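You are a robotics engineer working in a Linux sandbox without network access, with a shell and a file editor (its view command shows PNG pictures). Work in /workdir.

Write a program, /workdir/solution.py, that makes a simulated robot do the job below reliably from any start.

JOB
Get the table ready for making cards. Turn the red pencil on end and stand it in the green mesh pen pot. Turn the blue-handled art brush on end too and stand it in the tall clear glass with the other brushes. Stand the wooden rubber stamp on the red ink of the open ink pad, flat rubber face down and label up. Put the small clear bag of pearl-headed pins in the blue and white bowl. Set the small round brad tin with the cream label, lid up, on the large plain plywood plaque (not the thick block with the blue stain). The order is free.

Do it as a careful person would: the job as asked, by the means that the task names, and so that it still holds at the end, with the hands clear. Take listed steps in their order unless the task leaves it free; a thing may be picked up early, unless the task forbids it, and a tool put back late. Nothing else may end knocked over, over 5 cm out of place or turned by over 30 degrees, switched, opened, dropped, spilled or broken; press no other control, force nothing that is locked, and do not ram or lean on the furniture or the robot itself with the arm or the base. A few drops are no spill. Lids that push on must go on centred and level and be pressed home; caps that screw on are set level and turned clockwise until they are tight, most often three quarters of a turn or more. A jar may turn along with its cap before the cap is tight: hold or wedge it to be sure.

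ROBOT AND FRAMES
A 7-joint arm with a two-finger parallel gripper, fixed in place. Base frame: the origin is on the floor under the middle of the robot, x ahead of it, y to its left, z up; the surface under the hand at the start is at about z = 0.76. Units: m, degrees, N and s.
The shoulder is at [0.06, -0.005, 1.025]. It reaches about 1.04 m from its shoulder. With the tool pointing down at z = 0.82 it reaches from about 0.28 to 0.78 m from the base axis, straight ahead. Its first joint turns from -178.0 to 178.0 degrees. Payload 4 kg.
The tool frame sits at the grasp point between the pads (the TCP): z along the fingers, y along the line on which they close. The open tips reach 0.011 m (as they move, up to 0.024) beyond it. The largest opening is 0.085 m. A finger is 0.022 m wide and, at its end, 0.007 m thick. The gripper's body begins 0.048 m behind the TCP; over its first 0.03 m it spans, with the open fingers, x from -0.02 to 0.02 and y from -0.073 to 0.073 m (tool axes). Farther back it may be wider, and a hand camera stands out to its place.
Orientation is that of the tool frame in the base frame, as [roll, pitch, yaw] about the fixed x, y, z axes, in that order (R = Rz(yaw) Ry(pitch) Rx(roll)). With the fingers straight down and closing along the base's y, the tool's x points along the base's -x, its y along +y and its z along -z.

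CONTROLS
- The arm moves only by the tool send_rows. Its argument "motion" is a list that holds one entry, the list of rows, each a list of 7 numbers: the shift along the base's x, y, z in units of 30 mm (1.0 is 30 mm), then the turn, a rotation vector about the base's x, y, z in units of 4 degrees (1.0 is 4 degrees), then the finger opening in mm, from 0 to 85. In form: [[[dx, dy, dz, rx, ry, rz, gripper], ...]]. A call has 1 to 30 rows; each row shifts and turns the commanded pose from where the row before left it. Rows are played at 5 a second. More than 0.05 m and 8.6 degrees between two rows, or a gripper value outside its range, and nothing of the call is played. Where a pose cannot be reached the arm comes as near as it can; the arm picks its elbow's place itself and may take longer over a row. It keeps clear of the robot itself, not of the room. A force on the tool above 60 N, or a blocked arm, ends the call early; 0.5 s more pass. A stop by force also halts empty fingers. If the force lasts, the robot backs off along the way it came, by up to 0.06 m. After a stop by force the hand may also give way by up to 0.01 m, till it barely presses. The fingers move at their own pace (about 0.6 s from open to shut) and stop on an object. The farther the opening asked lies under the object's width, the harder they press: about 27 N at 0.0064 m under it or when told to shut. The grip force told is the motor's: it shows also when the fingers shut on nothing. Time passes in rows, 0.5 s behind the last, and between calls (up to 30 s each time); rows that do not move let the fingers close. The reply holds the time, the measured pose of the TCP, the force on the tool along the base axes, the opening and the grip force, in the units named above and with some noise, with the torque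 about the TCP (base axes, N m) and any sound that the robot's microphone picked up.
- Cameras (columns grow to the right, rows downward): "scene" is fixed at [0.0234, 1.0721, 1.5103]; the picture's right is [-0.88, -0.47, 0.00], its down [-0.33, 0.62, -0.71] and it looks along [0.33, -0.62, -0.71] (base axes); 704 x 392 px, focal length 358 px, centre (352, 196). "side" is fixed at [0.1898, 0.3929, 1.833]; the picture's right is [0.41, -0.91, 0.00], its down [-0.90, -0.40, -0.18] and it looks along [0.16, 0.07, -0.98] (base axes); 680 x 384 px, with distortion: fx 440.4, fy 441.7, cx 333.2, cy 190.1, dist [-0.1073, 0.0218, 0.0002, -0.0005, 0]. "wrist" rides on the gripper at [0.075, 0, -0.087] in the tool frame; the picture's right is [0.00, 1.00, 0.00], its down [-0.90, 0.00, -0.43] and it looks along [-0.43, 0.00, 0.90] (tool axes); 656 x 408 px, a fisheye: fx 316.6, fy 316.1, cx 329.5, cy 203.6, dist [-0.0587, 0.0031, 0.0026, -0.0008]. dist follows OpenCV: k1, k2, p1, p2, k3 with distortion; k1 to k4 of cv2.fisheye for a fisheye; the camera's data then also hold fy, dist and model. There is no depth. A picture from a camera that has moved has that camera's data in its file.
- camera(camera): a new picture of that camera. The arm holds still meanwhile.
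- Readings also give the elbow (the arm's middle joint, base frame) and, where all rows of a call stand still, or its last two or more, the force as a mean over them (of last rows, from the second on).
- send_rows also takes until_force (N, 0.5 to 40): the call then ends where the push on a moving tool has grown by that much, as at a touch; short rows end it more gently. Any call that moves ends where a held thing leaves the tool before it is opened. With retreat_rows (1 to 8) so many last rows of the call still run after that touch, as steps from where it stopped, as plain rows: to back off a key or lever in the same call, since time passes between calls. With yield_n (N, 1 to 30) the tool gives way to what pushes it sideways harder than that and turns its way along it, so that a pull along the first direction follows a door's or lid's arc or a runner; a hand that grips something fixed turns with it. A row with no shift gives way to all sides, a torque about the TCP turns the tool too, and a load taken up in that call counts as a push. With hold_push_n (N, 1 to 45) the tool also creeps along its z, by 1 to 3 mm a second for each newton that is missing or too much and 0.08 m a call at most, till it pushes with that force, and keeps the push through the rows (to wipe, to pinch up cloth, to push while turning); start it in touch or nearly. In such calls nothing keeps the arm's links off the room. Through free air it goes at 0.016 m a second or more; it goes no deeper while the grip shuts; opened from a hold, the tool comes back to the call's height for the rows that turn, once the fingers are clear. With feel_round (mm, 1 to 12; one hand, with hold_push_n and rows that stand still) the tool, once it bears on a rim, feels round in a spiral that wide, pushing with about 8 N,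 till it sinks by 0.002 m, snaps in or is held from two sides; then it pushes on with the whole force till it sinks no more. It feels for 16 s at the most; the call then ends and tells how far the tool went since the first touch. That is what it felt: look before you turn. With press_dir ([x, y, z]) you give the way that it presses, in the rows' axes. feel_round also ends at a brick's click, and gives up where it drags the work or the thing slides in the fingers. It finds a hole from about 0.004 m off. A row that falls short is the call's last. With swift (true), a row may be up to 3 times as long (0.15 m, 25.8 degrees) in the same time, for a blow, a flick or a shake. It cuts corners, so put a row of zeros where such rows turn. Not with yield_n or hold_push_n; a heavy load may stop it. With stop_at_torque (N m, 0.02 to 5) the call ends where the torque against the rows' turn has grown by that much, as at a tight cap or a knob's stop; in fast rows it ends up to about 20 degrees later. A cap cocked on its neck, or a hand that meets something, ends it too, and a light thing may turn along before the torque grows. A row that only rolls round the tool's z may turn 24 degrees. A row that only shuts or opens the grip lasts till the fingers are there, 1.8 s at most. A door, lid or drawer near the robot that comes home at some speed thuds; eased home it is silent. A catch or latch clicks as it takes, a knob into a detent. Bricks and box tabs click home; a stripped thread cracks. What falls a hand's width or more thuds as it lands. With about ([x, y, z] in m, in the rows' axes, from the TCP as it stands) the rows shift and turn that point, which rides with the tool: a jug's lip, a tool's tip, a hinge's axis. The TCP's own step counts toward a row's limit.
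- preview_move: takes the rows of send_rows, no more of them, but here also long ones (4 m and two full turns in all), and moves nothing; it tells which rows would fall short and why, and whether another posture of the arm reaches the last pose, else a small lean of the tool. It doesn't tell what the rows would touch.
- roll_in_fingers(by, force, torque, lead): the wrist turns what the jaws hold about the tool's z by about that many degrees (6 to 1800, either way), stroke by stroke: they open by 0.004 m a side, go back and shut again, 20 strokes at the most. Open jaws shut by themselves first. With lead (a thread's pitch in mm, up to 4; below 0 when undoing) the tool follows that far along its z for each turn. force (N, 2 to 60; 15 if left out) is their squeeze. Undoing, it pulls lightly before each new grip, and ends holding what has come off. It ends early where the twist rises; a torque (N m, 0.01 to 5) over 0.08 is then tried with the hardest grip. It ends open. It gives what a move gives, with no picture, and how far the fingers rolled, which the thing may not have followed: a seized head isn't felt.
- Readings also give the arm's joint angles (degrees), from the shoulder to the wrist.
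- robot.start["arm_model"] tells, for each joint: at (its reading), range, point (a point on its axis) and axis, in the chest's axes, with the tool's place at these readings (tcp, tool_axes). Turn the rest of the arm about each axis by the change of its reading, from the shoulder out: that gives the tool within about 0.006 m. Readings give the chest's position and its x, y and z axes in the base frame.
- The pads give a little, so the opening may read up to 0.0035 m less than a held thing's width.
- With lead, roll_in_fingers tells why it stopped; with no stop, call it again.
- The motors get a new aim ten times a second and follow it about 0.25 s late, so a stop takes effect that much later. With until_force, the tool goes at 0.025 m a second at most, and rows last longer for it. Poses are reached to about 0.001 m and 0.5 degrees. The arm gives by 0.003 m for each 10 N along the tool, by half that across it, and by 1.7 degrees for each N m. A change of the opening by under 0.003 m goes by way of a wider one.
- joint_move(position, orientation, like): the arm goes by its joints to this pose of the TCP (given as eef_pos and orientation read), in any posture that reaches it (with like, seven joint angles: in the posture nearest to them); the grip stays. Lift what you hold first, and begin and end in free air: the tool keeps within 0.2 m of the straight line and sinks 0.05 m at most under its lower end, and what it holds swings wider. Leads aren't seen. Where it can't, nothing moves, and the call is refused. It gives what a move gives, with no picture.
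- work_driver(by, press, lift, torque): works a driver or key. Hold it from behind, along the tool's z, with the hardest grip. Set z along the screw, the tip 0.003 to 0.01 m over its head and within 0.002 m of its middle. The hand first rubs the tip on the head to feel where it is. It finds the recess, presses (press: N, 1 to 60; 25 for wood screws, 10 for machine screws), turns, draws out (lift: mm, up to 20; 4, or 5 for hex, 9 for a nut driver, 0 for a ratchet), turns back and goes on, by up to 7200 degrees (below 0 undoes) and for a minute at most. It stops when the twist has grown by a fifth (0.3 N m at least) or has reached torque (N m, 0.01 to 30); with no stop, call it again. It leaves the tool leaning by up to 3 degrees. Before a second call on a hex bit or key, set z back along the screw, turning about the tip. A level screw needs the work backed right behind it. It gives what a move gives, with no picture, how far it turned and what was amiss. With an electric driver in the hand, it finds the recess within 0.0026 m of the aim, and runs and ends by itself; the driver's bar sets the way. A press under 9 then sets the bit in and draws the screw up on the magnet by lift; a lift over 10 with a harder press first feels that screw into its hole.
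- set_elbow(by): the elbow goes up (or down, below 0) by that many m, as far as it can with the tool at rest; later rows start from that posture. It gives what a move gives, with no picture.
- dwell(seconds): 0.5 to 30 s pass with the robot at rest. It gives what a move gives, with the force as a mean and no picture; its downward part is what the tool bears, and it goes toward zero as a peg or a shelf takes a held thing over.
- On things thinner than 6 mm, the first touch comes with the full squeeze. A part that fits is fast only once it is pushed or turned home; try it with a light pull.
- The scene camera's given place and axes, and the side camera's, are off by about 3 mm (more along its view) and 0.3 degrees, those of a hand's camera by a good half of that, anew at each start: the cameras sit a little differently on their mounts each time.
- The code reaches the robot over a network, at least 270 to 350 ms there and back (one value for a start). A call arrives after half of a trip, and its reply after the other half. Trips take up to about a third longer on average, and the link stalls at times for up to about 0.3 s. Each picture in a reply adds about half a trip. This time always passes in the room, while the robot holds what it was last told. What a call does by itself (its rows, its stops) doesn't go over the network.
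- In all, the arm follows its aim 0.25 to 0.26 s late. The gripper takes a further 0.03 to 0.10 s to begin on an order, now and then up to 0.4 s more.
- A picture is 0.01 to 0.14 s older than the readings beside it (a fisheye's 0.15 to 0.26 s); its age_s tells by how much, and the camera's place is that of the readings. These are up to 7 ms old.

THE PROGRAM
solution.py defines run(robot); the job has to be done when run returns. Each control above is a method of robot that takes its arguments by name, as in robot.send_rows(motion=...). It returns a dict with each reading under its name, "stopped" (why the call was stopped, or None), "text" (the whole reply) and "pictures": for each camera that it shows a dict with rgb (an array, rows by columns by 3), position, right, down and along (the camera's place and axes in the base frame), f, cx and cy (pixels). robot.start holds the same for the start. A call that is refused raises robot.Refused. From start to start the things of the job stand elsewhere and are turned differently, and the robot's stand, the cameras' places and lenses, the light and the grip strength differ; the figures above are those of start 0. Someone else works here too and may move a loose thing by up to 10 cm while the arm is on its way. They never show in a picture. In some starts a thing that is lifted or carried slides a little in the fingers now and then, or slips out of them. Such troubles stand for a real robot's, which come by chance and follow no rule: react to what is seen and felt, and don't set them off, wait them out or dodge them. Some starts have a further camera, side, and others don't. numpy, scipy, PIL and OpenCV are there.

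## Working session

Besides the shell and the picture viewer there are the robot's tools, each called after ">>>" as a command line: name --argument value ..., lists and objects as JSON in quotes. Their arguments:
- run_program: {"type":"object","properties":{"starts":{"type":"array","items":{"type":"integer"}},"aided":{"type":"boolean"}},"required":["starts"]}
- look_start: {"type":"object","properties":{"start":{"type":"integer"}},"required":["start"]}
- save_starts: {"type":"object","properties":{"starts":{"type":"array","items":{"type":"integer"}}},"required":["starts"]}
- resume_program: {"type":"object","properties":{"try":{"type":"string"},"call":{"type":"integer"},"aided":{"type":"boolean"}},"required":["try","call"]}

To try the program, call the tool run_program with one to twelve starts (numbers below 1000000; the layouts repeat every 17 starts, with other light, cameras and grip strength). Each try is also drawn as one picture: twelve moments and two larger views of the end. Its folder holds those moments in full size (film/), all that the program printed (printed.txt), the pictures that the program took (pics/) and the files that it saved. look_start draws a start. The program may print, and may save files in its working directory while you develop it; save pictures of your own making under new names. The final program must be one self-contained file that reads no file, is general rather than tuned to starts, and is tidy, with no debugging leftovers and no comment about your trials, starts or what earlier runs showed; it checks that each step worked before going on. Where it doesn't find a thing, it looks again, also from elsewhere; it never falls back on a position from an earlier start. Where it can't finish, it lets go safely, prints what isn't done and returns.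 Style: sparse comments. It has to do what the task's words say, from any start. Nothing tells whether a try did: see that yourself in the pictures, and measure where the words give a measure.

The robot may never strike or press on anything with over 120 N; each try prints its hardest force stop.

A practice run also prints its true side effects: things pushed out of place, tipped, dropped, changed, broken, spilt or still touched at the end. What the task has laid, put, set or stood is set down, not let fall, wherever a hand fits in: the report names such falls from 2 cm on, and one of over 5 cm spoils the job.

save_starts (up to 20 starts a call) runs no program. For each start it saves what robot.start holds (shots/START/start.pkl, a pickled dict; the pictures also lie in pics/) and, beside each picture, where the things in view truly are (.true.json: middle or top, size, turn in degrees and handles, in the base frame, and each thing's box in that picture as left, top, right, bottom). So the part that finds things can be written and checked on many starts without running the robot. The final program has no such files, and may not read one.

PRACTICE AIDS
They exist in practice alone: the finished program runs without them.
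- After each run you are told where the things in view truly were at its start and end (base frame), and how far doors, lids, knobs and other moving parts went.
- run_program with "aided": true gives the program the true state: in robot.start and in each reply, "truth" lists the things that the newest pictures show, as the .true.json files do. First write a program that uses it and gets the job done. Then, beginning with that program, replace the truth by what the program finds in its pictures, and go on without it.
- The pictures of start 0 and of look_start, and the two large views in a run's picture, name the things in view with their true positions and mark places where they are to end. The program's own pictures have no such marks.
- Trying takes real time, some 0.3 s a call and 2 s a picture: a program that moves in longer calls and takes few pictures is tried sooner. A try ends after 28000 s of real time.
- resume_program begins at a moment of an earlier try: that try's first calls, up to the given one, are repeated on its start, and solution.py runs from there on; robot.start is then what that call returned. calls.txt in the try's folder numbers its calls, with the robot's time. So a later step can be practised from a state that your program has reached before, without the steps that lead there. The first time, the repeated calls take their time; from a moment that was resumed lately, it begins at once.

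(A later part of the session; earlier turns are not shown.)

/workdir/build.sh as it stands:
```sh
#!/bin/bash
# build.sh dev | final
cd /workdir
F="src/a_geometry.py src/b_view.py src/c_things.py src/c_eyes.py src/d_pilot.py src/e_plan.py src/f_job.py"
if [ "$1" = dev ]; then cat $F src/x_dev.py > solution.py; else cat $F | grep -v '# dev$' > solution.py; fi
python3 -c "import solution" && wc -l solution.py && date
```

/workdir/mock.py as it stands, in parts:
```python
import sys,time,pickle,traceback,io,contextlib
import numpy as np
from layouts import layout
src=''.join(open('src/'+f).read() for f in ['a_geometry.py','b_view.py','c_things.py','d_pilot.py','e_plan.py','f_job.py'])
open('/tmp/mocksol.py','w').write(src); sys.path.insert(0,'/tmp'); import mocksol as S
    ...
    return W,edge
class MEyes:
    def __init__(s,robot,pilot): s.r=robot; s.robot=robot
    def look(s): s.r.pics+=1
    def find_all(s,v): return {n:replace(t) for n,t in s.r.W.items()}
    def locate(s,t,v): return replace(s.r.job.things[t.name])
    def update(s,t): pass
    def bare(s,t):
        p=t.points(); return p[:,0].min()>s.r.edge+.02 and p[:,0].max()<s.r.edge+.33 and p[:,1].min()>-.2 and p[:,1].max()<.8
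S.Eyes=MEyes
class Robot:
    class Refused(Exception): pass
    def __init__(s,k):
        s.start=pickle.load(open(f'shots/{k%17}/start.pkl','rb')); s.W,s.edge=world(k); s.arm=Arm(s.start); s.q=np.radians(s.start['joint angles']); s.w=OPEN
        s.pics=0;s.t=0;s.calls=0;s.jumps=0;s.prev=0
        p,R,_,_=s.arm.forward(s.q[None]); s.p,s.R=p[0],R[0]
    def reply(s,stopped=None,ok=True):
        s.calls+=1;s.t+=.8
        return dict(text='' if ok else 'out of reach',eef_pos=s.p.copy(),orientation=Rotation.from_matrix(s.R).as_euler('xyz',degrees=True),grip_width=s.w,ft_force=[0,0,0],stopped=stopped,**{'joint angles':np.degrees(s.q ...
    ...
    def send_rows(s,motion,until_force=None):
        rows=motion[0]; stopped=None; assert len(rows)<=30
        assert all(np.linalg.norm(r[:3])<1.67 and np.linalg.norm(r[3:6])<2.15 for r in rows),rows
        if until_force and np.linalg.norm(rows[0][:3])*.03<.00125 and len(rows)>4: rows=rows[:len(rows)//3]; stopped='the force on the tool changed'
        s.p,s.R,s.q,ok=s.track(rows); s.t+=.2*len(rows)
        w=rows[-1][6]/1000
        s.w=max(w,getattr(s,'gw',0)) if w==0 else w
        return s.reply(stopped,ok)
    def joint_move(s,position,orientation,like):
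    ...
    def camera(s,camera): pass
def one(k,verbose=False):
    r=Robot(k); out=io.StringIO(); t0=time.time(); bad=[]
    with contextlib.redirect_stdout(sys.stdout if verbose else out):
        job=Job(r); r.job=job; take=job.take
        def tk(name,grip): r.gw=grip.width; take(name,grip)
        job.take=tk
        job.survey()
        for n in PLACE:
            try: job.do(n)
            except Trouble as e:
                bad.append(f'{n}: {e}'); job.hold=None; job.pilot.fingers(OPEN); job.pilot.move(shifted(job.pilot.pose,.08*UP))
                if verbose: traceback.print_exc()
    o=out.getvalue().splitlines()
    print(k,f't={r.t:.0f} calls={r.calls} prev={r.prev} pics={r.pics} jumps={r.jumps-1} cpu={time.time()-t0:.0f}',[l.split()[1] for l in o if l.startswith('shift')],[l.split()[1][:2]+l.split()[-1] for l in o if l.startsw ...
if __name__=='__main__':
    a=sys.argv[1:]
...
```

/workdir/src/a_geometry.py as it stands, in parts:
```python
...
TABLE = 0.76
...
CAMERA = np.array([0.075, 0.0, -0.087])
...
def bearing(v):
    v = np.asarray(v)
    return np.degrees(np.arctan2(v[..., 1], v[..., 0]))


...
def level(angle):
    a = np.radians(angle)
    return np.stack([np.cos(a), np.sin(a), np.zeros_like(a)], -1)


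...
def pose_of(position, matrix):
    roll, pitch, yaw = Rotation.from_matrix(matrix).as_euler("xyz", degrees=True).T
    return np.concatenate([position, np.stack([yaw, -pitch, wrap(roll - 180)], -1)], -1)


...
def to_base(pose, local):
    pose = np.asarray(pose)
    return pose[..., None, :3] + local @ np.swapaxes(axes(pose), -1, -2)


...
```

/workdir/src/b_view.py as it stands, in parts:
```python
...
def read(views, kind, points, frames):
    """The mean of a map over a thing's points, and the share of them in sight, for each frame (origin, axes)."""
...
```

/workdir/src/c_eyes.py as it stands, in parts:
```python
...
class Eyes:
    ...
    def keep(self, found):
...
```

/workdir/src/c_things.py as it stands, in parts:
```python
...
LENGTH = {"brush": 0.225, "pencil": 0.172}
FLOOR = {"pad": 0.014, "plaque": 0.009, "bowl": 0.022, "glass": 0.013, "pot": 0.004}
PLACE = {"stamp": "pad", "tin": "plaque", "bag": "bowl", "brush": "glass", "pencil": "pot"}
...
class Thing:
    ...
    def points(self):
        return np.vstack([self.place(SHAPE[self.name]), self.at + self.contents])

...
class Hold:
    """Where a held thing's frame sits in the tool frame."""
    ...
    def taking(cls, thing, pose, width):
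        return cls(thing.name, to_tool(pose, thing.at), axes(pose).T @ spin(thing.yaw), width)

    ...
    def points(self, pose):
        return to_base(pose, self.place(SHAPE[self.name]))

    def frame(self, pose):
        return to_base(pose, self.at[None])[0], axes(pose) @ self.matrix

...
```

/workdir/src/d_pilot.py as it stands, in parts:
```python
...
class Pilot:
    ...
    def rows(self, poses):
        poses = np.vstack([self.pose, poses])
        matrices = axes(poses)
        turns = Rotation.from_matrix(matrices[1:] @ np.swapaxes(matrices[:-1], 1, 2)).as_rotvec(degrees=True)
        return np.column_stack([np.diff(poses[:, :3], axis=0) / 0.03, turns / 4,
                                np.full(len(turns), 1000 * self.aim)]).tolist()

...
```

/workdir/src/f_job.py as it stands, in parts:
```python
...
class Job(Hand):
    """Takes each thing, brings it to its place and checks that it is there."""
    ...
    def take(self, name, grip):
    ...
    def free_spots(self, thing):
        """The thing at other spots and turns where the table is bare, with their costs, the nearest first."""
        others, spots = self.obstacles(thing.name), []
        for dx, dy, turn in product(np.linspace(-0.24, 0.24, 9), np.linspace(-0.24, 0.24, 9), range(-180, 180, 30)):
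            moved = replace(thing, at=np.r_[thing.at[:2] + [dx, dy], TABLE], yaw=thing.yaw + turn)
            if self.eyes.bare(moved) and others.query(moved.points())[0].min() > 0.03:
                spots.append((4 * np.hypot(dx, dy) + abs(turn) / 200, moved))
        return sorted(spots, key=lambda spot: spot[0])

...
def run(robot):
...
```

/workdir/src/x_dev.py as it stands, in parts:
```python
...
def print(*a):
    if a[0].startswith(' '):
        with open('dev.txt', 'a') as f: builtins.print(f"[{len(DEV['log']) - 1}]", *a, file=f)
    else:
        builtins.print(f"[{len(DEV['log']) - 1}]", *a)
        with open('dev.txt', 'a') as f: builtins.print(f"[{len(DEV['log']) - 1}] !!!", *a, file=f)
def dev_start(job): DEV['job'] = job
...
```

View /workdir/v/a.png

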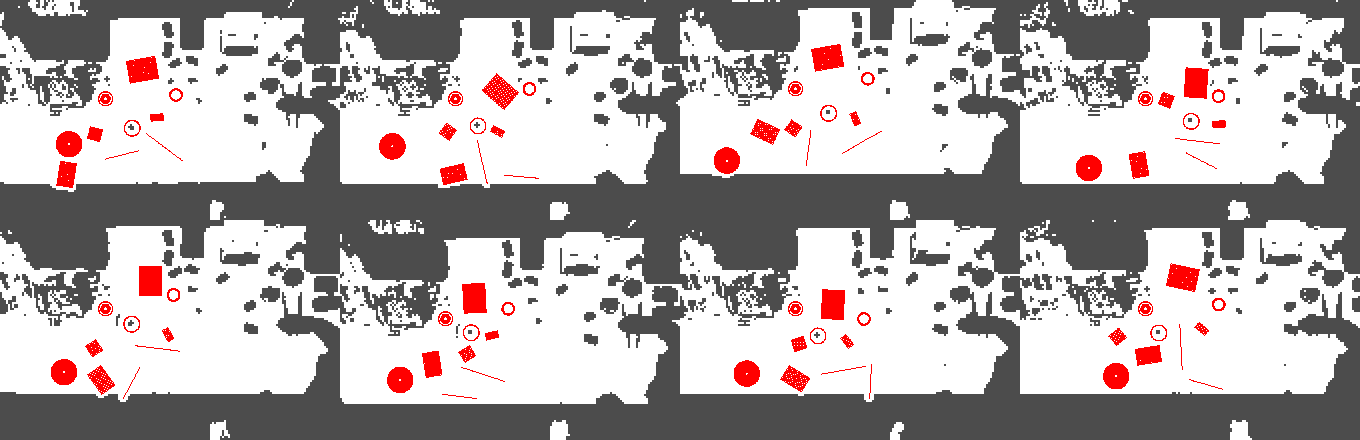

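```bash
cd /workdir && export OMP_NUM_THREADS=1 OPENBLAS_NUM_THREADS=1 && python3 - <<'EOF'
p='src/f_job.py'; s=open(p).read()
s=s.replace("            if self.eyes.bare(moved) and others.query(moved.points())[0].min() > 0.03:","            if moved.at[0] < self.far - 0.08 and self.eyes.bare(moved) and others.query(moved.points())[0].min() > 0.03:")
open(p,'w').write(s)
s=open('mock.py').read()
s=s.replace("['a_geometry.py','b_view.py','c_things.py','d_pilot.py','e_plan.py','f_job.py'])","['a_geometry.py','b_view.py','c_things.py','c_eyes.py','d_pilot.py','e_plan.py','f_job.py'])+'\\nimport sys\\ndef dev_start(job): job.pilot.robot.job=job\\n'")
a=s.index('class MEyes'); b=s.index('class Robot:')
s=s[:a]+'''class MView:
    def __init__(s,pose): s.pose=pose; s.position=to_base(pose,CAMERA[None])[0]
    def behind(s,p): return s
class MEyes(S.Eyes):
    def look(s): s.robot.pics+=1; return MView(s.pilot.pose)
    def get(s,n):
        r=s.robot
        if n not in r.W or r.rng.random()<r.blind: return None
        return replace(r.W[n],at=r.W[n].at+np.r_[r.rng.normal(0,.001,2),0],contents=np.zeros((0,3)))
    def find(s,n,v):
        t=s.get(n)
        if t: s.keep(t)
        return t is not None
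    def locate(s,n,v):
        t=s.get(n); return t if t and np.abs(t.at-s.things[n].at).max()<.13 else None
    def chart(s,v): s.unfit=1
    def bare(s,t):
        p=t.points(); return p[:,0].min()>s.robot.edge+.02 and p[:,0].max()<s.robot.edge+.4 and p[:,1].min()>-.2 and p[:,1].max()<.8
    def in_place(s,n,v):
        ok=n in s.robot.placed
        if ok and n in LENGTH: s.things.pop(n,None)
        return ok
S.Eyes=MEyes
S.regripped=lambda view,hold: hold
S.brushes_in=lambda views,glass: CUR[0].W['glass'].contents
CUR=[None]
'''+s[b:]
s=s.replace("s.pics=0;s.t=0;","s.rng=np.random.default_rng(k); s.blind=TROUBLE*.08; s.placed=set(); s.held=None; s.events=[]; s.least=1; CUR[0]=s\n        s.pics=0;s.t=0;")
s=s.replace("""        w=rows[-1][6]/1000
        s.w=max(w,getattr(s,'gw',0)) if w==0 else w
""","""        w=rows[-1][6]/1000; pose=pose_of(s.p,s.R)
        if w==0 and s.w>0 and not s.held:
            s.w=0
            for n in PLACE:
                if n in s.W and np.linalg.norm(s.W[n].points()-s.p,axis=1).min()<.03:
                    s.w=GW[0]; s.held=Hold.taking(s.W.pop(n),pose,s.w); s.placed.discard(n); break
        elif w>0 or not s.held: s.w=w
        moving=np.abs(np.array(rows)[:,:3]).sum()>1
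        slip=s.held and moving and s.rng.random()<TROUBLE*.06
        if s.held and (w>0 or slip):
            p,M=s.held.frame(pose); n=s.held.name; s.held=None; T=s.W[PLACE[n]]
            if slip: s.w=0; stopped='the held thing left'; s.events.append('slip '+n)
            inside=np.linalg.norm((p-T.at)[:2])<.04
            if inside: s.placed.add(n)
            if not (inside and n in LENGTH): s.W[n]=Thing(n,np.r_[p[:2],TABLE+inside*FLOOR[T.name]],bearing(M[:,0]))
        if moving and s.rng.random()<TROUBLE*.03:
            n=min(s.W,key=lambda n:np.linalg.norm(s.W[n].at-s.p))
            if n not in s.placed and not any(PLACE[m]==n for m in s.placed):
                t=replace(s.W[n],at=s.W[n].at+.07*level(s.rng.uniform(0,360)))
                o=cKDTree(np.vstack([s.W[m].points() for m in s.W if m!=n])[:,:2])
                if o.query(t.points()[:,:2])[0].min()>.02 and t.at[0]>s.edge+.02: s.W[n]=t; s.events.append('move '+n)
""")
s=s.replace("class Robot:","TROUBLE=float(os.environ.get('TROUBLE',0)); GW=[0]\nclass Robot:").replace("import sys,time,","import os,sys,time,")
a=s.index('def one('); b=s.index("if __name__")
s=s[:a]+'''take=S.Job.take
def tk(self,name,grip): GW[0]=grip.width; take(self,name,grip)
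S.Job.take=tk
def one(k,verbose=False):
    r=Robot(k); out=io.StringIO(); t0=time.time()
    with contextlib.redirect_stdout(sys.stdout if verbose else out):
        try: S.run(r)
        except Exception: print('CRASH',traceback.format_exc().replace('\\n',' / '))
    o=out.getvalue().splitlines()
    print(k,f't={r.t:.0f} calls={r.calls} pics={r.pics} jumps={r.jumps} cpu={time.time()-t0:.0f} placed={len(r.placed)}',[l.split()[1] for l in o if l.startswith('   shift')],[l.split()[1][:2]+l.split()[-2] for l in o if l.startswith('   grip')],r.events,[l[:600] for l in o if l[0]!=' ' and not l.startswith('All')],flush=True)
'''+s[b:]
open('mock.py','w').write(s)
EOF
time python3 mock.py 0 17
```

```text
1 t=291 calls=124 pics=62 jumps=0 cpu=21 placed=5 ['brush'] ['st1.03', 'ti0.0', 'ba2.36', 'br0.86', 'pe2.44'] [] []
0 t=281 calls=123 pics=62 jumps=0 cpu=21 placed=5 ['brush'] ['st0.95', 'ti0.3', 'ba4.15', 'br4.42', 'pe0.79'] [] []
2 t=248 calls=108 pics=58 jumps=0 cpu=16 placed=5 [] ['st0.5', 'ti0.34', 'ba1.98', 'br0.91', 'pe0.08'] [] []
3 t=291 calls=124 pics=62 jumps=0 cpu=20 placed=5 ['brush'] ['st0.55', 'ti0.0', 'ba1.97', 'br1.18', 'pe0.08'] [] []
4 t=301 calls=126 pics=65 jumps=0 cpu=21 placed=5 ['brush'] ['st2.74', 'ti0.0', 'ba2.36', 'br1.0', 'pe1.74'] [] []
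5 t=286 calls=123 pics=62 jumps=0 cpu=20 placed=5 ['brush'] ['st1.21', 'ti0.44', 'ba2.56', 'br1.51', 'pe0.28'] [] []
6 t=277 calls=122 pics=62 jumps=0 cpu=18 placed=5 ['brush'] ['st0.73', 'ti0.0', 'ba4.54', 'br1.14', 'pe0.28'] [] []
7 t=254 calls=108 pics=58 jumps=0 cpu=15 placed=5 [] ['st0.67', 'ti0.06', 'ba2.57', 'br0.88', 'pe0.28'] [] []
9 t=286 calls=123 pics=62 jumps=0 cpu=20 placed=5 ['brush'] ['st1.24', 'ti0.18', 'ba2.29', 'br0.85', 'pe0.08'] [] []
10 t=317 calls=140 pics=66 jumps=0 cpu=20 placed=5 ['brush', 'pencil'] ['st1.77', 'ti0.0', 'ba2.44', 'br0.86', 'pe0.28'] [] []
11 t=291 calls=124 pics=62 jumps=0 cpu=19 placed=5 ['pencil'] ['st1.26', 'ti0.18', 'ba4.65', 'br1.17', 'pe0.58'] [] []
12 t=272 calls=122 pics=62 jumps=0 cpu=19 placed=5 ['brush'] ['st0.76', 'ti0.13', 'ba1.88', 'br1.14', 'pe0.08'] [] []
13 t=264 calls=109 pics=58 jumps=0 cpu=19 placed=5 [] ['st0.91', 'ti0.0', 'ba2.33', 'br3.69', 'pe1.06'] [] []
14 t=281 calls=123 pics=62 jumps=0 cpu=17 placed=5 ['brush'] ['st1.19', 'ti0.0', 'ba2.5', 'br1.19', 'pe0.28'] [] []
8 t=259 calls=108 pics=58 jumps=0 cpu=118 placed=5 [] ['st1.51', 'ti0.0', 'ba2.73', 'br4.54', 'pe0.19'] [] []
15 t=365 calls=154 pics=70 jumps=0 cpu=23 placed=5 ['stamp', 'brush', 'pencil'] ['st0.69', 'ti0.0', 'ba1.98', 'br4.32', 'pe0.28'] [] []
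16 t=294 calls=124 pics=62 jumps=0 cpu=19 placed=5 ['brush'] ['st2.19', 'ti0.0', 'ba1.98', 'br2.29', 'pe0.08'] [] []
real	3m32.688s
user	7m1.305s
sys	0m0.289s
```

```bash
cd /workdir && export OMP_NUM_THREADS=1 OPENBLAS_NUM_THREADS=1 && ./build.sh dev && (TROUBLE=1 nohup python3 mock.py 0 17 > /tmp/mock_trouble.txt 2>&1 &) ; echo started
```

```text
1556 solution.py
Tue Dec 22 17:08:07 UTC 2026
started
```

>>> run_program --starts '[204,207,219]' --aided true

```text
start 204: the program ran to its end; ended at 535 s after 274 calls; force stops 0; side effects: none; picture: runs/012_start204/film.png
truly, at the start (base frame, m): pencil middle [0.325, 0.491, 0.764], turned 104.0 degrees; pen pot middle [0.459, 0.439, 0.809], turned -123.0 degrees; art brush middle [0.364, 0.278, 0.765], turned 53.0 degrees; tall glass middle [0.625, 0.22, 0.835], turned 149.0 degrees; rubber stamp middle [0.513, 0.315, 0.774], turned -85.0 degrees; ink pad top [0.745, 0.423, 0.774], turned -170.0 degrees; bag of pearl pins middle [0.429, 0.625, 0.783], turned -104.0 degrees; cereal bowl middle [0.379, 0.755, 0.79], turned 4.0 degrees; round brad tin middle [0.606, 0.572, 0.769], turned -138.0 degrees; plywood plaque middle [0.228, 0.767, 0.764], turned 171.0 degrees; art brush middle [0.605, 0.213, 0.886], turned -161.0 degrees; art brush middle [0.605, 0.225, 0.886], turned 168.0 degrees; art brush middle [0.629, 0.2, 0.884], turned -116.0 degrees; cream mount board middle [0.5, 0.1, 0.761], turned -81.0 degrees
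truly, at the end (base frame, m): pencil middle [0.454, 0.422, 0.835], turned 98.0 degrees; pen pot middle [0.459, 0.439, 0.809], turned -123.0 degrees; art brush middle [0.637, 0.227, 0.881], turned 3.0 degrees; tall glass middle [0.625, 0.22, 0.835], turned 150.0 degrees; rubber stamp middle [0.747, 0.425, 0.788], turned 10.0 degrees; ink pad top [0.745, 0.423, 0.774], turned -170.0 degrees; bag of pearl pins middle [0.378, 0.753, 0.804], turned -23.0 degrees; cereal bowl middle [0.379, 0.755, 0.79], turned 4.0 degrees; round brad tin middle [0.228, 0.769, 0.778], turned -122.0 degrees; plywood plaque middle [0.228, 0.767, 0.764], turned 171.0 degrees; ink pad middle [0.751, 0.387, 0.768], turned -170.0 degrees; art brush middle [0.605, 0.219, 0.886], turned -172.0 degrees; yarn pompom middle [0.804, 0.572, 0.917], turned -91.0 degrees; art brush middle [0.606, 0.211, 0.886], turned -150.0 degrees; art brush middle [0.628, 0.201, 0.884], turned -120.0 degrees; right chest handle middle [0.855, 0.55, 0.895], turned to 70.0 degrees (shut -50.0, open 78.0)
truly, parts that move: right chest buckle turns from 170 (shut) to 0 (open) degrees: 22 at the start, 22 to 22 on the way, 22 at the end; right chest handle turns from -50 (shut) to 78 (open) degrees: 70 at the start, 70 to 70 on the way, 70 at the end; charm organiser right clip turns from 0 (shut) to 100 (open) degrees: -0 at the start, -0 to -0 on the way, -0 at the end
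[9] stamp: a move was stopped (stopped in row 15: the held thing left the tool; the commanded pose is now the measured one)
[24] tin: the tin is not seen where it was
[28] tin: the tin is not seen where it was
[76] All five things are in their places.

start 207: the program ran to its end; ended at 525 s after 299 calls; force stops 0; side effects: none; picture: runs/012_start207/film.png
truly, at the start (base frame, m): pencil middle [0.297, -0.148, 0.764], turned 99.0 degrees; pen pot middle [0.681, -0.045, 0.809], turned 2.0 degrees; art brush middle [0.506, 0.014, 0.765], turned -19.0 degrees; tall glass middle [0.806, -0.108, 0.835], turned 5.0 degrees; rubber stamp middle [0.587, -0.087, 0.774], turned -34.0 degrees; ink pad top [0.81, 0.07, 0.774], turned -179.0 degrees; bag of pearl pins middle [0.441, 0.273, 0.783], turned 173.0 degrees; cereal bowl middle [0.421, 0.63, 0.79], turned 2.0 degrees; round brad tin middle [0.706, 0.221, 0.769], turned -138.0 degrees; plywood plaque middle [0.461, 0.408, 0.764], turned -122.0 degrees
truly, at the end (base frame, m): pencil middle [0.712, -0.05, 0.85], turned 164.0 degrees; pen pot middle [0.681, -0.045, 0.809], turned 2.0 degrees; art brush middle [0.793, -0.126, 0.886], turned -119.0 degrees; tall glass middle [0.806, -0.108, 0.835], turned 5.0 degrees; rubber stamp middle [0.808, 0.071, 0.788], turned 2.0 degrees; ink pad top [0.809, 0.07, 0.774], turned -179.0 degrees; bag of pearl pins middle [0.421, 0.629, 0.804], turned -28.0 degrees; cereal bowl middle [0.42, 0.63, 0.79], turned 3.0 degrees; round brad tin middle [0.459, 0.409, 0.778], turned -111.0 degrees; plywood plaque middle [0.461, 0.408, 0.764], turned -122.0 degrees; art brush middle [0.791, -0.095, 0.884], turned 97.0 degrees; art brush middle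 [0.819, -0.091, 0.886], turned 54.0 degrees; art brush middle [0.825, -0.1, 0.886], turned 23.0 degrees; ink pad middle [0.81, 0.034, 0.768], turned -179.0 degrees; yarn pompom middle [0.904, 0.221, 0.917], turned -91.0 degrees; right chest handle middle [0.955, 0.2, 0.895], turned to 70.0 degrees (shut -50.0, open 78.0)
truly, parts that move: right chest buckle turns from 170 (shut) to 0 (open) degrees: 22 at the start, 22 to 22 on the way, 22 at the end; charm organiser right clip turns from 0 (shut) to 100 (open) degrees: -0 at the start, -0 to -0 on the way, -0 at the end; charm organiser lid turns from 0 (shut) to 165 (open) degrees: -0 at the start, -0 to -0 on the way, -0 at the end; charm organiser left clip turns from 0 (shut) to 100 (open) degrees: -0 at the start, -0 to -0 on the way, -0 at the end; right chest handle turns from -50 (shut) to 78 (open) degrees: 70 at the start, 70 to 70 on the way, 70 at the end; press lever turns from 0 (shut) to 95 (open) degrees: -0 at the start, -0 to -0 on the way, -0 at the end
[42] brush: a move was stopped (stopped in row 7: the held thing left the tool; the commanded pose is now the measured one)
[62] pencil: a move was stopped (stopped in row 8: the held thing left the tool; the commanded pose is now the measured one)
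[82] All five things are in their places.

start 219: the program ran to its end; ended at 660 s after 358 calls; force stops 0; side effects: brush jar art brush1 was pushed out of place; brush jar art brush2 was pushed out of place; picture: runs/012_start219/film.png
truly, at the start (base frame, m): pencil middle [0.448, 0.346, 0.764], turned -140.0 degrees; pen pot middle [0.618, 0.176, 0.809], turned -164.0 degrees; art brush middle [0.524, 0.008, 0.765], turned 96.0 degrees; tall glass middle [0.704, -0.04, 0.835], turned 85.0 degrees; rubber stamp middle [0.657, 0.079, 0.774], turned -95.0 degrees; ink pad top [0.831, 0.131, 0.774], turned -13.0 degrees; bag of pearl pins middle [0.481, 0.465, 0.783], turned 103.0 degrees; cereal bowl middle [0.411, 0.708, 0.79], turned 133.0 degrees; round brad tin middle [0.706, 0.321, 0.769], turned -138.0 degrees; plywood plaque middle [0.482, 0.183, 0.764], turned -4.0 degrees; art brush middle [0.688, -0.052, 0.884], turned 179.0 degrees; art brush middle [0.689, -0.025, 0.886], turned 134.0 degrees; art brush middle [0.7, -0.02, 0.886], turned 103.0 degrees; cream mount board middle [0.6, -0.15, 0.761], turned -81.0 degrees; grey mount board middle [0.695, -0.15, 0.761], turned -97.0 degrees
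truly, at the end (base frame, m): pencil middle [0.619, 0.16, 0.836], turned -78.0 degrees; pen pot middle [0.618, 0.176, 0.809], turned -164.0 degrees; art brush middle [0.706, -0.018, 0.886], turned 81.0 degrees; tall glass middle [0.705, -0.04, 0.835], turned 84.0 degrees; rubber stamp middle [0.832, 0.132, 0.788], turned 167.0 degrees; ink pad top [0.832, 0.131, 0.774], turned -13.0 degrees; bag of pearl pins middle [0.412, 0.709, 0.804], turned -28.0 degrees; cereal bowl middle [0.411, 0.707, 0.79], turned 132.0 degrees; round brad tin middle [0.484, 0.18, 0.778], turned -142.0 degrees; plywood plaque middle [0.482, 0.183, 0.764], turned -4.0 degrees; art brush middle [0.718, -0.044, 0.88], turned -36.0 degrees; art brush middle [0.713, -0.05, 0.88], turned -45.0 degrees; art brush middle [0.689, -0.045, 0.881], turned 152.0 degrees; ink pad middle [0.84, 0.166, 0.768], turned -13.0 degrees; yarn pompom middle [0.904, 0.321, 0.917], turned -91.0 degrees; right chest handle middle [0.955, 0.3, 0.895], turned to 70.0 degrees (shut -50.0, open 78.0)
truly, parts that move: right chest handle turns from -50 (shut) to 78 (open) degrees: 70 at the start, 70 to 70 on the way, 70 at the end; right chest buckle turns from 170 (shut) to 0 (open) degrees: 22 at the start, 22 to 22 on the way, 22 at the end; charm organiser right clip turns from 0 (shut) to 100 (open) degrees: -0 at the start, -0 to -0 on the way, -0 at the end; charm organiser left clip turns from 0 (shut) to 100 (open) degrees: -0 at the start, -0 to -0 on the way, -0 at the end
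[14] stamp: the pad is not seen where it was
[16] stamp: the pad is not seen where it was
[32] bag: things have been moved
[47] DBG 20 [  0.6663   0.0306   1.2181 122.065  -37.9991  -0.4571] [  0.6581   0.029    1.2178 122.4    -38.1     -0.1   ] time_s: 367.8
eef_pos: [0.6581, 0.029, 1.2178]
orientation: [179.9, 38.1, 122.4]
ft_force: [0.2, 0.4, 0.6]
moment: [-0.04, -0.02, -0.01]
grip_width: 0.0073
grasp_force: 23.3
joint angles: [175.3, -46.3, 97.2, 43.9, 95.7, 117.6, 97.3]
elbow: [0.3594, -0.0136, 1.32]
out of reach, approached as far as the arm can: row 19 (row 19: joint 1, 6 at its end (1 is at the shoulder); short by 0.008 m and 0.0 degrees)
joints allow a turn about the tool's z of: [270.0, -70.0]
chest position: [0.0002, 0.0, 1.0248]
chest axes: [[1.0, 0.0, 0.0], [0.0, 1.0, 0.0], [0.0, 0.0, 1.0]]
[49] brush: the glass is not seen where it was
[65] pencil: things have been moved
[69] pencil: things have been moved
[73] pencil: things have been moved
[89] All five things are in their places.
```

```bash
cd /workdir && cut -c1-200 runs/012_start219/dev.txt | grep -v '^[a-z]' ; cat /tmp/mock_trouble.txt | cut -c1-700
```

```text
[5]      find stamp ([0.66, 0.079, 0.76, 84.927], 1.0, 1.0, 1.1)
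[5]      find pad ([0.836, 0.131, 0.76, 346.931], 1.0, 1.0, 0.8)
[5]      find plaque ([0.484, 0.184, 0.76, 175.364], 1.0, 1.0, 0.61)
[5]      find tin ([0.709, 0.322, 0.76, 0.0], 1.0, 1.0, 0.67)
[5]      find bag ([0.484, 0.469, 0.76, 104.266], 1.0, 1.0, 2.46)
[5]      find bowl ([0.413, 0.709, 0.76, 0.0], 1.0, 1.0, 0.39)
[5]      find pot ([0.621, 0.176, 0.76, 0.0], 1.0, 1.0, 0.76)
[5]      find glass ([0.707, -0.041, 0.76, 0.0], 1.0, 1.0, 0.52)
[5]      find brush ([0.527, 0.007, 0.76, 95.44], 1.0, 1.0, 2.11)
[5]      find pencil ([0.451, 0.346, 0.76, 219.733], 1.0, 1.0, 1.96)
[6]      refresh stamp ([0.66, 0.077, 0.76, 84.927], 1.0, 1.0, 1.72, 1.9)
[6]    shift stamp 3.1324052543217427 [ 0.66   0.077  0.76  54.927] 2.7270264260701627
[7]      refresh stamp ([0.659, 0.081, 0.76, 84.434], 1.0, 1.0, 1.68, 3.8)
[8]      refresh stamp ([0.659, 0.08, 0.76, 84.434], 0.81, 1.0, 1.52, 1.0)
[9]      refresh stamp ([0.659, 0.082, 0.76, 84.434], 1.0, 1.0, 1.48, 1.3)
[9]      width stamp 0.0319 [-0.2 -0.9  0.5] tilt 8.3
[9]      feel: stopped in row 8: the force on the tool changed by as much as was asked; the commanded pose now lies on the row's line, as far along as the tool got [0.0008 0.0001 0.0138] [-0.5 -0.2  1
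[9]      landed stamp -0.00020099785545846238
[10]      refresh stamp ([0.662, 0.074, 0.76, 54.927], 1.0, 1.0, 1.7, 4.3)
[10]    grip stamp [ 0.657  0.067  0.791 54.927 46.     0.   ] 3.31 108.7
[11]      refresh stamp ([0.662, 0.074, 0.76, 54.927], 1.0, 1.0, 1.73, 1.1)
[12]      refresh stamp ([0.662, 0.075, 0.76, 54.927], 1.0, 1.0, 1.72, 0.5)
[13]      refresh stamp ([0.661, 0.075, 0.76, 54.927], 1.0, 1.0, 1.73, 0.4)
[13]      width stamp 0.0319 [-0.4 -0.4  0.1] tilt 46.1
[13]    way [  0.829   0.133   0.805 -13.296  46.1     0.1  ] 0.36 [ 44.  59.  49.  80. -48.  16.   1.]
[14]      refresh pad None
[14] !!! stamp: the pad is not seen where it was
[15]      refresh pad ([0.835, 0.13, 0.76, 347.167], 1.0, 0.64, 1.43, 1.5)
[15]    way [  0.828   0.131   0.805 -13.06   46.1     0.1  ] 0.35 [ 44.  58.  49.  81. -47.  16.   1.]
[16]      refresh pad None
[16] !!! stamp: the pad is not seen where it was
[17]      refresh pad ([0.835, 0.129, 0.76, 347.12], 1.0, 0.64, 1.46, 0.8)
[17]    way [  0.828   0.131   0.805 -13.107  46.1     0.1  ] 0.34 [ 44.  58.  49.  80. -46.  17.   0.]
[18]      refresh pad None
[19]      refresh pad ([0.832, 0.131, 0.76, 347.546], 0.42, 0.18, 1.26, 3.8)
[19]      feel: stopped in row 9: the force on the tool changed by as much as was asked; the commanded pose now lies on the row's line, as far along as the tool got [0.0008 0.0002 0.014 ] [0.6 0.2 0.4
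[19]      landed stamp 1.2112467739910926e-06
[20]      refresh pad ([0.835, 0.13, 0.76, 347.404], 0.77, 0.5, 1.0, 3.4)
[21]      refresh pad ([0.835, 0.129, 0.76, 347.356], 1.0, 1.0, 1.29, 0.6)
[21]      refresh stamp ([0.835, 0.13, 0.774, 166.387], 1.0, 1.0, 1.76, 2.7)
[21]      offsets stamp [0.0316 0.0174]
[22]      refresh tin ([0.709, 0.321, 0.76, 0.0], 1.0, 1.0, 0.93, 1.0)
[22]    grip tin [ 0.708  0.32   0.783 26.289 15.     0.   ] 0.0 186.2
[23]      refresh tin ([0.71, 0.32, 0.76, 0.0], 1.0, 1.0, 1.06, 0.5)
[24]      refresh tin ([0.709, 0.321, 0.76, 0.0], 1.0, 1.0, 1.03, 0.7)
[25]      refresh tin ([0.709, 0.321, 0.76, 0.0], 1.0, 1.0, 0.88, 0.4)
[25]      width tin 0.0721 [-0.4 -0.5  0. ] tilt 15.3
[25]    way [ 0.484  0.184  0.792 23.473 15.3   -0.2  ] 0.0 [ 48.  26.  33. 116. -30.  30.  29.]
[26]      refresh plaque ([0.485, 0.182, 0.76, 175.682], 1.0, 0.4, 0.94, 2.7)
[27]      refresh plaque ([0.485, 0.181, 0.76, 175.444], 1.0, 0.37, 0.94, 1.0)
[27]      feel: stopped in row 6: the force on the tool changed by as much as was asked; the commanded pose now lies on the row's line, as far along as the tool got [0.0007 0.0005 0.0141] [-0.2 -1.2  
[27]      landed tin 9.981585338358911e-05
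[28]      refresh plaque ([0.485, 0.182, 0.76, 175.364], 1.0, 0.43, 0.92, 1.7)
[29]      refresh plaque ([0.485, 0.182, 0.76, 175.364], 1.0, 0.71, 0.88, 0.9)
[29]      refresh tin ([0.487, 0.18, 0.769, 0.0], 1.0, 1.0, 0.54, 1.6)
[29]      offsets tin [0.0376 0.0376]
[30]      refresh bag ([0.484, 0.467, 0.76, 107.055], 1.0, 1.0, 2.82, 1.9)
[30]    grip bag [  0.472   0.463   0.79  197.055   8.      0.   ] 2.0 235.1
[31]      refresh bag ([0.48, 0.466, 0.76, 108.516], 1.0, 1.0, 2.48, 3.9)
[32]      refresh bag ([0.397, 0.419, 0.76, 106.023], 1.0, 0.84, 2.77, 95.8)
[32] !!! bag: things have been moved
[33]      refresh bag ([0.404, 0.421, 0.76, 110.141], 1.0, 1.0, 2.79, 7.3)
[33]    grip bag [  0.393   0.417   0.791 200.141  15.      0.   ] 1.98 258.0
[34]      refresh bag ([0.4, 0.42, 0.76, 110.539], 1.0, 1.0, 2.63, 4.1)
[35]      refresh bag ([0.4, 0.42, 0.76, 111.336], 1.0, 1.0, 2.46, 0.7)
[36]      refresh bag ([0.403, 0.42, 0.76, 108.383], 1.0, 1.0, 2.22, 2.7)
[36]      width bag 0.0619 [-0.5 -0.3  2.4] tilt 15.2
[36]    way [ 0.417  0.717  0.82  63.535 27.2    0.   ] 1.88 [ 70.  56.  17.  51. -20.  48.  10.]
[37]      refresh bowl ([0.414, 0.709, 0.76, 0.0], 1.0, 0.43, 0.94, 1.1)
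[38]      refresh bowl ([0.414, 0.709, 0.76, 0.0], 1.0, 0.51, 0.81, 0.3)
[38]      feel: stopped in row 12: the force on the tool changed by as much as was asked; the commanded pose now lies on the row's line, as far along as the tool got [-0.      0.0006  0.0091] [0.3 0.5
[38]      landed bag -0.004873651345462471
[39]      refresh bowl ([0.414, 0.708, 0.76, 0.0], 1.0, 0.44, 0.94, 1.0)
[40]      refresh bowl ([0.414, 0.707, 0.76, 0.0], 1.0, 1.0, 0.59, 1.6)
[40]      filled 0.4
[43]      refresh glass ([0.707, -0.041, 0.76, 0.0], 1.0, 1.0, 0.54, 0.3)
[43]      heads [[0.03, -0.032, 0.221], [0.036, -0.025, 0.221], [-0.044, 0.008, 0.221], [0.024, -0.026, 0.22]]
[44]      refresh brush ([0.527, 0.007, 0.76, 95.44], 1.0, 1.0, 2.77, 0.7)
[44]    grip brush [  0.52    0.083   0.785 275.44   52.      0.   ] 3.23 327.4
[45]      refresh brush ([0.524, 0.003, 0.76, 96.0], 1.0, 1.0, 2.64, 5.0)
[46]      refresh brush ([0.524, 0.004, 0.76, 95.847], 1.0, 1.0, 2.65, 0.8)
[46]      feel: stopped in row 8: the force on the tool changed by as much as was asked; the commanded pose now lies on the row's line, as far along as the tool got [0.0004 0.0001 0.0125] [-1.1 -0.2  
[47]      refresh brush ([0.523, 0.004, 0.76, 96.56], 1.0, 1.0, 2.34, 0.8)
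[47]      width brush 0.0073 [ 0.   0.  -0.2] tilt 52.0
[47] !!! DBG 20 [  0.6663   0.0306   1.2181 122.065  -37.9991  -0.4571] [  0.6581   0.029    1.2178 122.4    -38.1     -0.1   ] time_s: 367.8
[47]    way [   0.697   -0.025    0.961 -162.942  -35.01     4.751] 1.83 [125. -55.  56.  74.  73.  91. 158.]
[48]      brush slide 0.002 -0.5 2.75 2.33
[48]      refresh glass ([0.701, -0.04, 0.76, 0.0], 1.0, 0.61, 0.64, 5.8)
[49]      brush slide -0.001 0.0 2.87 2.79
[49]      refresh glass None
[49] !!! brush: the glass is not seen where it was
[49]      swing 2
[52]      refresh glass ([0.707, -0.042, 0.76, 0.0], 1.0, 1.0, 0.63, 5.6)
[52]      heads [[0.037, -0.026, 0.221], [0.03, -0.032, 0.221], [0.04, -0.035, 0.221], [0.023, -0.029, 0.22], [0.03, -0.023, 0.22], [-0.044, 0.009, 0.221]]
[52]    way [  0.704  -0.005   0.959 125.521 -40.536   4.89 ] 1.21 [ 18.  34.  -8.  39.  42.  97. 108.]
[53]      brush slide 0.001 -1.0 2.2 1.98
[53]      refresh glass ([0.705, -0.037, 0.76, 0.0], 1.0, 0.81, 0.73, 5.3)
[54]      brush slide 0.0 0.5 2.28 2.2
[54]      refresh glass ([0.704, -0.036, 0.76, 0.0], 0.5, 0.32, 0.64, 1.3)
[55]      brush slide 0.0 -0.5 2.31 2.29
[55]      refresh glass ([0.704, -0.036, 0.76, 0.0], 1.0, 0.71, 0.8, 0.8)
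[56]      brush slide 0.0 0.0 2.32 2.32
[56]      refresh glass ([0.704, -0.036, 0.76, 0.0], 1.0, 0.81, 0.74, 0.4)
[56]      feel: stopped in row 8: the force on the tool changed by as much as was asked; the commanded pose now lies on the row's line, as far along as the tool got [-0.0002 -0.0013  0.0133] [ 0.4 -1.
[56]      landed brush -0.0006985319228178799
[57]      refresh glass ([0.704, -0.035, 0.76, 0.0], 1.0, 0.81, 0.52, 1.6)
[58]      refresh glass ([0.707, -0.042, 0.76, 0.0], 1.0, 1.0, 0.73, 7.8)
[58]      standing brush 0.68 [[0.016, 0.01, 0.013], [-0.007, 0.031, 0.236]]
[59]      refresh pencil ([0.452, 0.345, 0.76, 218.4], 1.0, 1.0, 2.05, 2.2)
[59]    shift pencil inf [  0.452   0.345   0.76  188.4  ] 0.8396789199544296
[60]      refresh pencil ([0.447, 0.346, 0.76, 219.933], 1.0, 1.0, 2.51, 4.9)
[61]      refresh pencil ([0.447, 0.345, 0.76, 218.467], 1.0, 1.0, 2.47, 1.2)
[61]      feel: stopped in row 8: the force on the tool changed by as much as was asked; the commanded pose now lies on the row's line, as far along as the tool got [-0.0001  0.0011  0.0119] [-0.1 -0.
[62]      refresh pencil ([0.447, 0.345, 0.76, 218.667], 1.0, 1.0, 2.3, 0.4)
[62]      width pencil 0.0076 [ 0.4  0.  -0.2] tilt 0.1
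[62]      feel: stopped in row 8: the force on the tool changed by as much as was asked; the commanded pose now lies on the row's line, as far along as the tool got [ 0.0007 -0.0004  0.0139] [0.6 0.3 
[62]      landed pencil -0.00010661632447495073
[63]      refresh pencil ([0.457, 0.344, 0.76, 190.266], 1.0, 1.0, 2.51, 4.2)
[63]    grip pencil [ 0.393  0.333  0.786 10.266 48.     0.   ] 1.11 504.8
[64]      refresh pencil ([0.462, 0.344, 0.76, 189.999], 1.0, 1.0, 2.5, 5.4)
[65]      refresh pencil ([0.473, 0.345, 0.76, 9.533], 0.97, 1.0, 2.26, 11.1)
[65] !!! pencil: things have been moved
[66]      refresh pencil ([0.456, 0.345, 0.76, 190.399], 1.0, 1.0, 2.53, 16.7)
[67]      refresh pencil ([0.457, 0.344, 0.76, -169.867], 1.0, 1.0, 2.5, 0.8)
[67]    grip pencil [ 0.393  0.333  0.786 10.133 48.     0.   ] 1.09 526.7
[68]      refresh pencil ([0.462, 0.343, 0.76, 189.999], 1.0, 1.0, 2.64, 4.7)
[69]      refresh pencil ([0.473, 0.345, 0.76, 9.266], 1.0, 1.0, 2.33, 11.6)
[69] !!! pencil: things have been moved
[70]      refresh pencil ([0.456, 0.344, 0.76, 190.266], 1.0, 1.0, 2.52, 16.8)
[71]      refresh pencil ([0.457, 0.344, 0.76, 190.199], 1.0, 1.0, 2.52, 0.5)
[71]    grip pencil [ 0.393  0.333  0.786 10.199 48.     0.   ] 1.1 546.0
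[72]      refresh pencil ([0.463, 0.344, 0.76, -169.801], 1.0, 1.0, 2.53, 5.9)
[73]      refresh pencil ([0.473, 0.346, 0.76, 9.266], 1.0, 1.0, 2.33, 10.1)
[73] !!! pencil: things have been moved
[74]      refresh pencil ([0.456, 0.344, 0.76, 190.266], 1.0, 1.0, 2.5, 16.8)
[75]      refresh pencil ([0.457, 0.344, 0.76, 190.199], 1.0, 1.0, 2.5, 1.0)
[75]    grip pencil [ 0.393  0.333  0.786 10.199 48.     0.   ] 1.1 565.8
[76]      refresh pencil ([0.462, 0.344, 0.76, 190.066], 1.0, 1.0, 2.6, 5.3)
[77]      refresh pencil ([0.457, 0.342, 0.76, 188.467], 1.0, 1.0, 2.25, 5.4)
[77]      feel: stopped in row 8: the force on the tool changed by as much as was asked; the commanded pose now lies on the row's line, as far along as the tool got [0.0001 0.0004 0.0125] [-0.2 -0.5  
[78]      refresh pencil ([0.462, 0.343, 0.76, 192.666], 1.0, 1.0, 2.12, 4.9)
[78]      width pencil 0.008 [ 0.2 -0.3  1. ] tilt 48.1
[78]    way [   0.637    0.176    0.916 -170.691  -36.142   -3.163] 0.08 [  77.   55.  113.  116.  -87.   73. -118.]
[78]      TRUE SLIDE pencil [-0.0053 -0.0002 -0.0057] 90 0.008
[79]      pencil slide 0.008 2.0 2.77 1.35
[79]      refresh pot ([0.615, 0.176, 0.76, 0.0], 1.0, 0.89, 1.26, 6.3)
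[80]      pencil slide 0.0 0.0 2.86 2.86
[80]      refresh pot ([0.615, 0.176, 0.76, 0.0], 0.5, 0.56, 1.79, 0.5)
[81]      pencil slide 0.0 -0.5 2.86 2.85
[81]      refresh pot ([0.614, 0.176, 0.76, 0.0], 0.5, 0.59, 1.78, 0.2)
[82]      pencil slide 0.0 0.0 2.88 2.88
[82]      refresh pot ([0.614, 0.176, 0.76, 0.0], 1.0, 0.91, 1.0, 0.6)
[82]      feel: stopped in row 8: the force on the tool changed by as much as was asked; the commanded pose now lies on the row's line, as far along as the tool got [ 0.0004 -0.0002  0.0143] [ 0.7 -1.
[82]      landed pencil 0.0003422845479311709
[83]      refresh pot ([0.616, 0.176, 0.76, 0.0], 1.0, 0.89, 1.03, 2.0)
[84]      refresh pot ([0.621, 0.175, 0.76, 0.0], 1.0, 1.0, 1.68, 5.7)
[84]      standing pencil 1.0 [[-0.004, 0.014, 0.004], [-0.013, 0.005, 0.176]]
[85]      refresh pot ([0.621, 0.175, 0.76, 0.0], 1.0, 1.0, 1.74, 0.3)
[85]      standing pencil 0.97 [[-0.01, 0.032, 0.004], [-0.003, -0.019, 0.168]]
[86]      refresh glass ([0.707, -0.041, 0.76, 0.0], 1.0, 1.0, 0.74, 0.5)
[86]      standing brush 0.64 [[0.01, 0.016, 0.013], [-0.003, 0.027, 0.237]]
[87]      refresh bowl ([0.413, 0.707, 0.76, 0.0], 1.0, 1.0, 0.52, 0.4)
[87]      filled 0.42
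[88]      refresh plaque ([0.485, 0.182, 0.76, 175.603], 1.0, 0.71, 0.88, 0.3)
[88]      refresh tin ([0.487, 0.18, 0.769, 0.0], 1.0, 1.0, 0.58, 0.1)
[88]      offsets tin [0.0377 0.0378]
[89]      refresh pad ([0.835, 0.13, 0.76, 347.546], 1.0, 1.0, 1.38, 0.6)
[89]      refresh stamp ([0.834, 0.13, 0.774, -13.468], 1.0, 1.0, 1.75, 0.6)
[89]      offsets stamp [0.0317 0.0172]
[89] !!! All five things are in their places.
0 t=305 calls=133 pics=71 jumps=0 cpu=22 placed=5 ['brush'] ['st0.69', 'ti0.3', 'ba3.7', 'br2.69', 'pe0.7'] ['move glass', 'move glass', 'slip brush'] ['brush: the brush met something at the mouth of the glass', 'brush: the brush has slipped out of the fingers']
1 t=368 calls=154 pics=84 jumps=2 cpu=28 placed=5 ['brush'] ['st1.2', 'ti0.0', 'ba2.3', 'br0.86', 'br0.86', 'br0.86', 'pe2.39'] ['slip brush', 'slip pencil'] ['brush: the brush is not seen where it was', 'brush: a move was stopped (the held thing left)', 'pencil: a move was stopped (the held thing left)']
2 t=309 calls=137 pics=73 jumps=0 cpu=23 placed=5 [] ['st0.5', 'st0.5', 'ti0.32', 'ti0.34', 'ba1.98', 'br0.91', 'br0.91', 'pe0.08'] ['slip brush', 'move pot', 'slip pencil'] ['stamp: the stamp is not seen where it was', 'stamp: the pad is not seen where it was', 'tin: the tin is not seen where it was', 'tin: the plaque is not seen where it was', 'brush: a move was stopped (the held thing left)', 'pencil: things have been moved', 'pencil: a move was stopped (the held thing left)', 'pencil: the pencil has slipped out of the fingers']
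3 t=394 calls=175 pics=87 jumps=0 cpu=28 placed=5 ['brush'] ['st0.55', 'st0.55', 'ti0.0', 'ti0.0', 'ti0.0', 'ti0.0', 'ti0.0', 'ba1.97', 'br1.18', 'br3.23', 'pe0.08'] ['move tin', 'move pot', 'slip brush', 'slip brush', 'slip pencil'] ['stamp: the stamp is not seen where it was', 'tin: the tin is not seen where it was', 'tin: the tin is not seen where it was', 'tin: the tin is not seen where it was', 'tin: things have been moved', 'bag: the bowl is not seen where it was', 'brush: the glass is not seen where it was', 'brush: a move was stopped (the held thing left)', 'brush: a move was stopped (the held thing left)', 'brush: the brush has slipped out of the fingers', 'pencil: the pot is not se
4 t=382 calls=157 pics=93 jumps=0 cpu=33 placed=5 ['brush'] ['st2.74', 'ti0.0', 'ba2.34', 'br1.0', 'br1.0', 'br1.0', 'br1.0', 'pe1.7'] ['slip pencil'] ['brush: the brush is not seen where it was', 'brush: the brush is not seen where it was', 'brush: the brush is not seen where it was', 'pencil: a move was stopped (the held thing left)']
5 t=453 calls=188 pics=94 jumps=0 cpu=33 placed=5 ['brush', 'brush'] ['st1.21', 'ti0.46', 'ti0.45', 'ti0.43', 'ba2.56', 'ba2.56', 'br1.06', 'br1.47', 'pe0.28'] ['slip stamp', 'move bag', 'move brush', 'move glass', 'slip brush'] ['stamp: the stamp has slipped out of the fingers', 'tin: the tin is not seen where it was', 'tin: the tin is not seen where it was', 'bag: things have been moved', 'brush: the glass is not seen where it was', 'brush: things have been moved', 'brush: a move was stopped (the held thing left)']
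6 t=406 calls=168 pics=97 jumps=0 cpu=81 placed=5 ['brush', 'brush'] ['st0.73', 'ti0.0', 'ba4.54', 'br1.16', 'br1.15', 'pe0.28'] ['move plaque', 'slip brush', 'slip brush', 'move glass', 'slip pencil'] ['tin: things have been moved', 'brush: a move was stopped (the held thing left)', 'brush: a move was stopped (the held thing left)', 'brush: the brush is not seen where it was', 'brush: the glass is not seen where it was', 'brush: things have been moved', 'pencil: the pencil has slipped out of the fingers']
7 t=357 calls=161 pics=88 jumps=0 cpu=75 placed=5 [] ['st0.67', 'ti0.18', 'ba2.57', 'br0.88', 'br0.88', 'br0.88', 'pe0.28', 'pe0.28', 'pe0.08', 'pe0.08'] ['move brush', 'slip brush', 'slip brush', 'move pot', 'slip brush', 'slip pencil'] ['brush: a move was stopped (the held thing left)', 'brush: a move was stopped (the held thing left)', 'brush: a move was stopped (the held thing left)', 'brush: the brush has slipped out of the fingers', 'pencil: the pencil is not seen where it was', 'pencil: a move was stopped (the held thing left)', 'pencil: the pencil is not seen where it was']
9 t=338 calls=147 pics=78 jumps=0 cpu=30 placed=5 ['brush'] ['st1.24', 'ti0.18', 'ba2.29', 'br0.84', 'pe0.08', 'pe0.08'] ['move bowl', 'move bowl', 'move bowl'] ['bag: things have been moved', 'pencil: the pencil is not seen where it was']
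10 t=416 calls=190 pics=92 jumps=0 cpu=32 placed=5 ['brush', 'pencil'] ['st1.77', 'ti0.1', 'ba2.68', 'ba2.74', 'ba2.62', 'ba2.63', 'br0.86', 'pe0.28'] ['move plaque', 'slip bag', 'slip bag'] ['tin: the plaque is not seen where it was', 'tin: the plaque is not seen where it was', 'bag: the bag is not seen where it was', 'bag: a move was stopped (the held thing left)', 'bag: a move was stopped (the held thing left)', 'bag: the bowl is not seen where it was', 'pencil: the pot is not seen where it was']
11 t=326 calls=139 pics=77 jumps=0 cpu=29 placed=5 ['pencil'] ['st1.15', 'st1.15', 'st1.15', 'ti0.18', 'ti0.18', 'ba4.43', 'br1.17', 'br1.17', 'pe0.58', 'pe0.58'] ['slip stamp', 'move bowl', 'slip bag'] ['stamp: the stamp is not seen where it was', 'stamp: the stamp is not seen where it was', 'stamp: a move was stopped (the held thing left)', 'stamp: the stamp has slipped out of the fingers', 'tin: the tin is not seen where it was', 'bag: things have been moved', 'bag: the bowl is not seen where it was', 'bag: a move was stopped (the held thing left)', 'brush: the brush is not seen where it was', 'pencil: the pencil is not seen where it was']
12 t=339 calls=148 pics=84 jumps=0 cpu=36 placed=5 ['brush'] ['st0.76', 'ti2.02', 'ba1.88', 'ba1.88', 'ba1.88', 'ba1.88', 'ba1.88', 'br1.14', 'pe0.08'] ['move pot', 'move bag', 'slip brush'] ['bag: the bag is not seen where it was', 'bag: the bag is not seen where it was', 'bag: the bag is not seen where it was', 'bag: things have been moved', 'brush: a move was stopped (the held thing left)', 'brush: the brush has slipped out of the fingers']
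8 t=333 calls=146 pics=90 jumps=0 cpu=151 placed=4 [] ['st1.51', 'st1.51', 'ti0.0', 'ti0.28', 'ba2.64', 'br4.58', 'pe0.2'] ['slip stamp', 'move tin'] ['stamp: the stamp is not seen where it was', 'stamp: a move was stopped (the held thing left)', 'stamp: there is no room to take the stamp and bring it to its place', 'stamp: there is no room to take the stamp and bring it to its place', 'stamp: there is no room to take the stamp and bring it to its place', 'stamp: there is no room to take the stamp and bring it to its place', 'tin: things have been moved', 'tin: the plaque is not seen where it was', 'stamp: there is no room to take the stamp and bring it to its place', 'stamp: there is no roo
14 t=362 calls=164 pics=83 jumps=0 cpu=27 placed=5 ['brush'] ['st1.01', 'st1.05', 'st1.09', 'ti0.0', 'ti0.23', 'ba2.5', 'br1.19', 'pe0.28'] ['slip stamp', 'move tin'] ['stamp: a move was stopped (the held thing left)', 'stamp: the stamp is not seen where it was', 'tin: things have been moved', 'bag: the bowl is not seen where it was', 'bag: the bowl is not seen where it was', 'pencil: the pot is not seen where it was']
13 t=502 calls=205 pics=123 jumps=0 cpu=55 placed=5 ['brush'] ['st0.91', 'ti0.0', 'ba2.15', 'ba2.2', 'br1.06', 'pe1.13', 'st2.92'] ['move pad', 'slip stamp', 'move pot', 'move glass', 'move pad'] ['stamp: things have been moved', 'stamp: a move was stopped (the held thing left)', 'stamp: there is no room to take the stamp and bring it to its place', 'stamp: there is no room to take the stamp and bring it to its place', 'stamp: there is no room to take the stamp and bring it to its place', 'stamp: there is no room to take the stamp and bring it to its place', 'stamp: there is no room to take the stamp and bring it to its place', 'tin: things have been moved', 'bag: the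 bag is not seen where i
16 t=292 calls=125 pics=62 jumps=0 cpu=20 placed=5 ['brush'] ['st2.23', 'ti0.0', 'ba1.98', 'ba1.98', 'br2.28', 'pe0.08'] ['move bag', 'slip pencil'] ['bag: the bag is not seen where it was', 'pencil: a move was stopped (the held thing left)']
15 t=505 calls=216 pics=105 jumps=0 cpu=135 placed=5 ['stamp', 'brush', 'pencil'] ['st0.69', 'ti0.0', 'ti0.0', 'ba1.98', 'br4.37', 'br4.2', 'pe0.28', 'pe0.28'] ['slip brush', 'move glass', 'slip pencil'] ['tin: the tin is not seen where it was', 'bag: the bowl is not seen where it was', 'bag: the bowl is not seen where it was', 'brush: the glass is not seen where it was', 'brush: a move was stopped (the held thing left)', 'brush: things have been moved', 'pencil: a move was stopped (the held thing left)']
```

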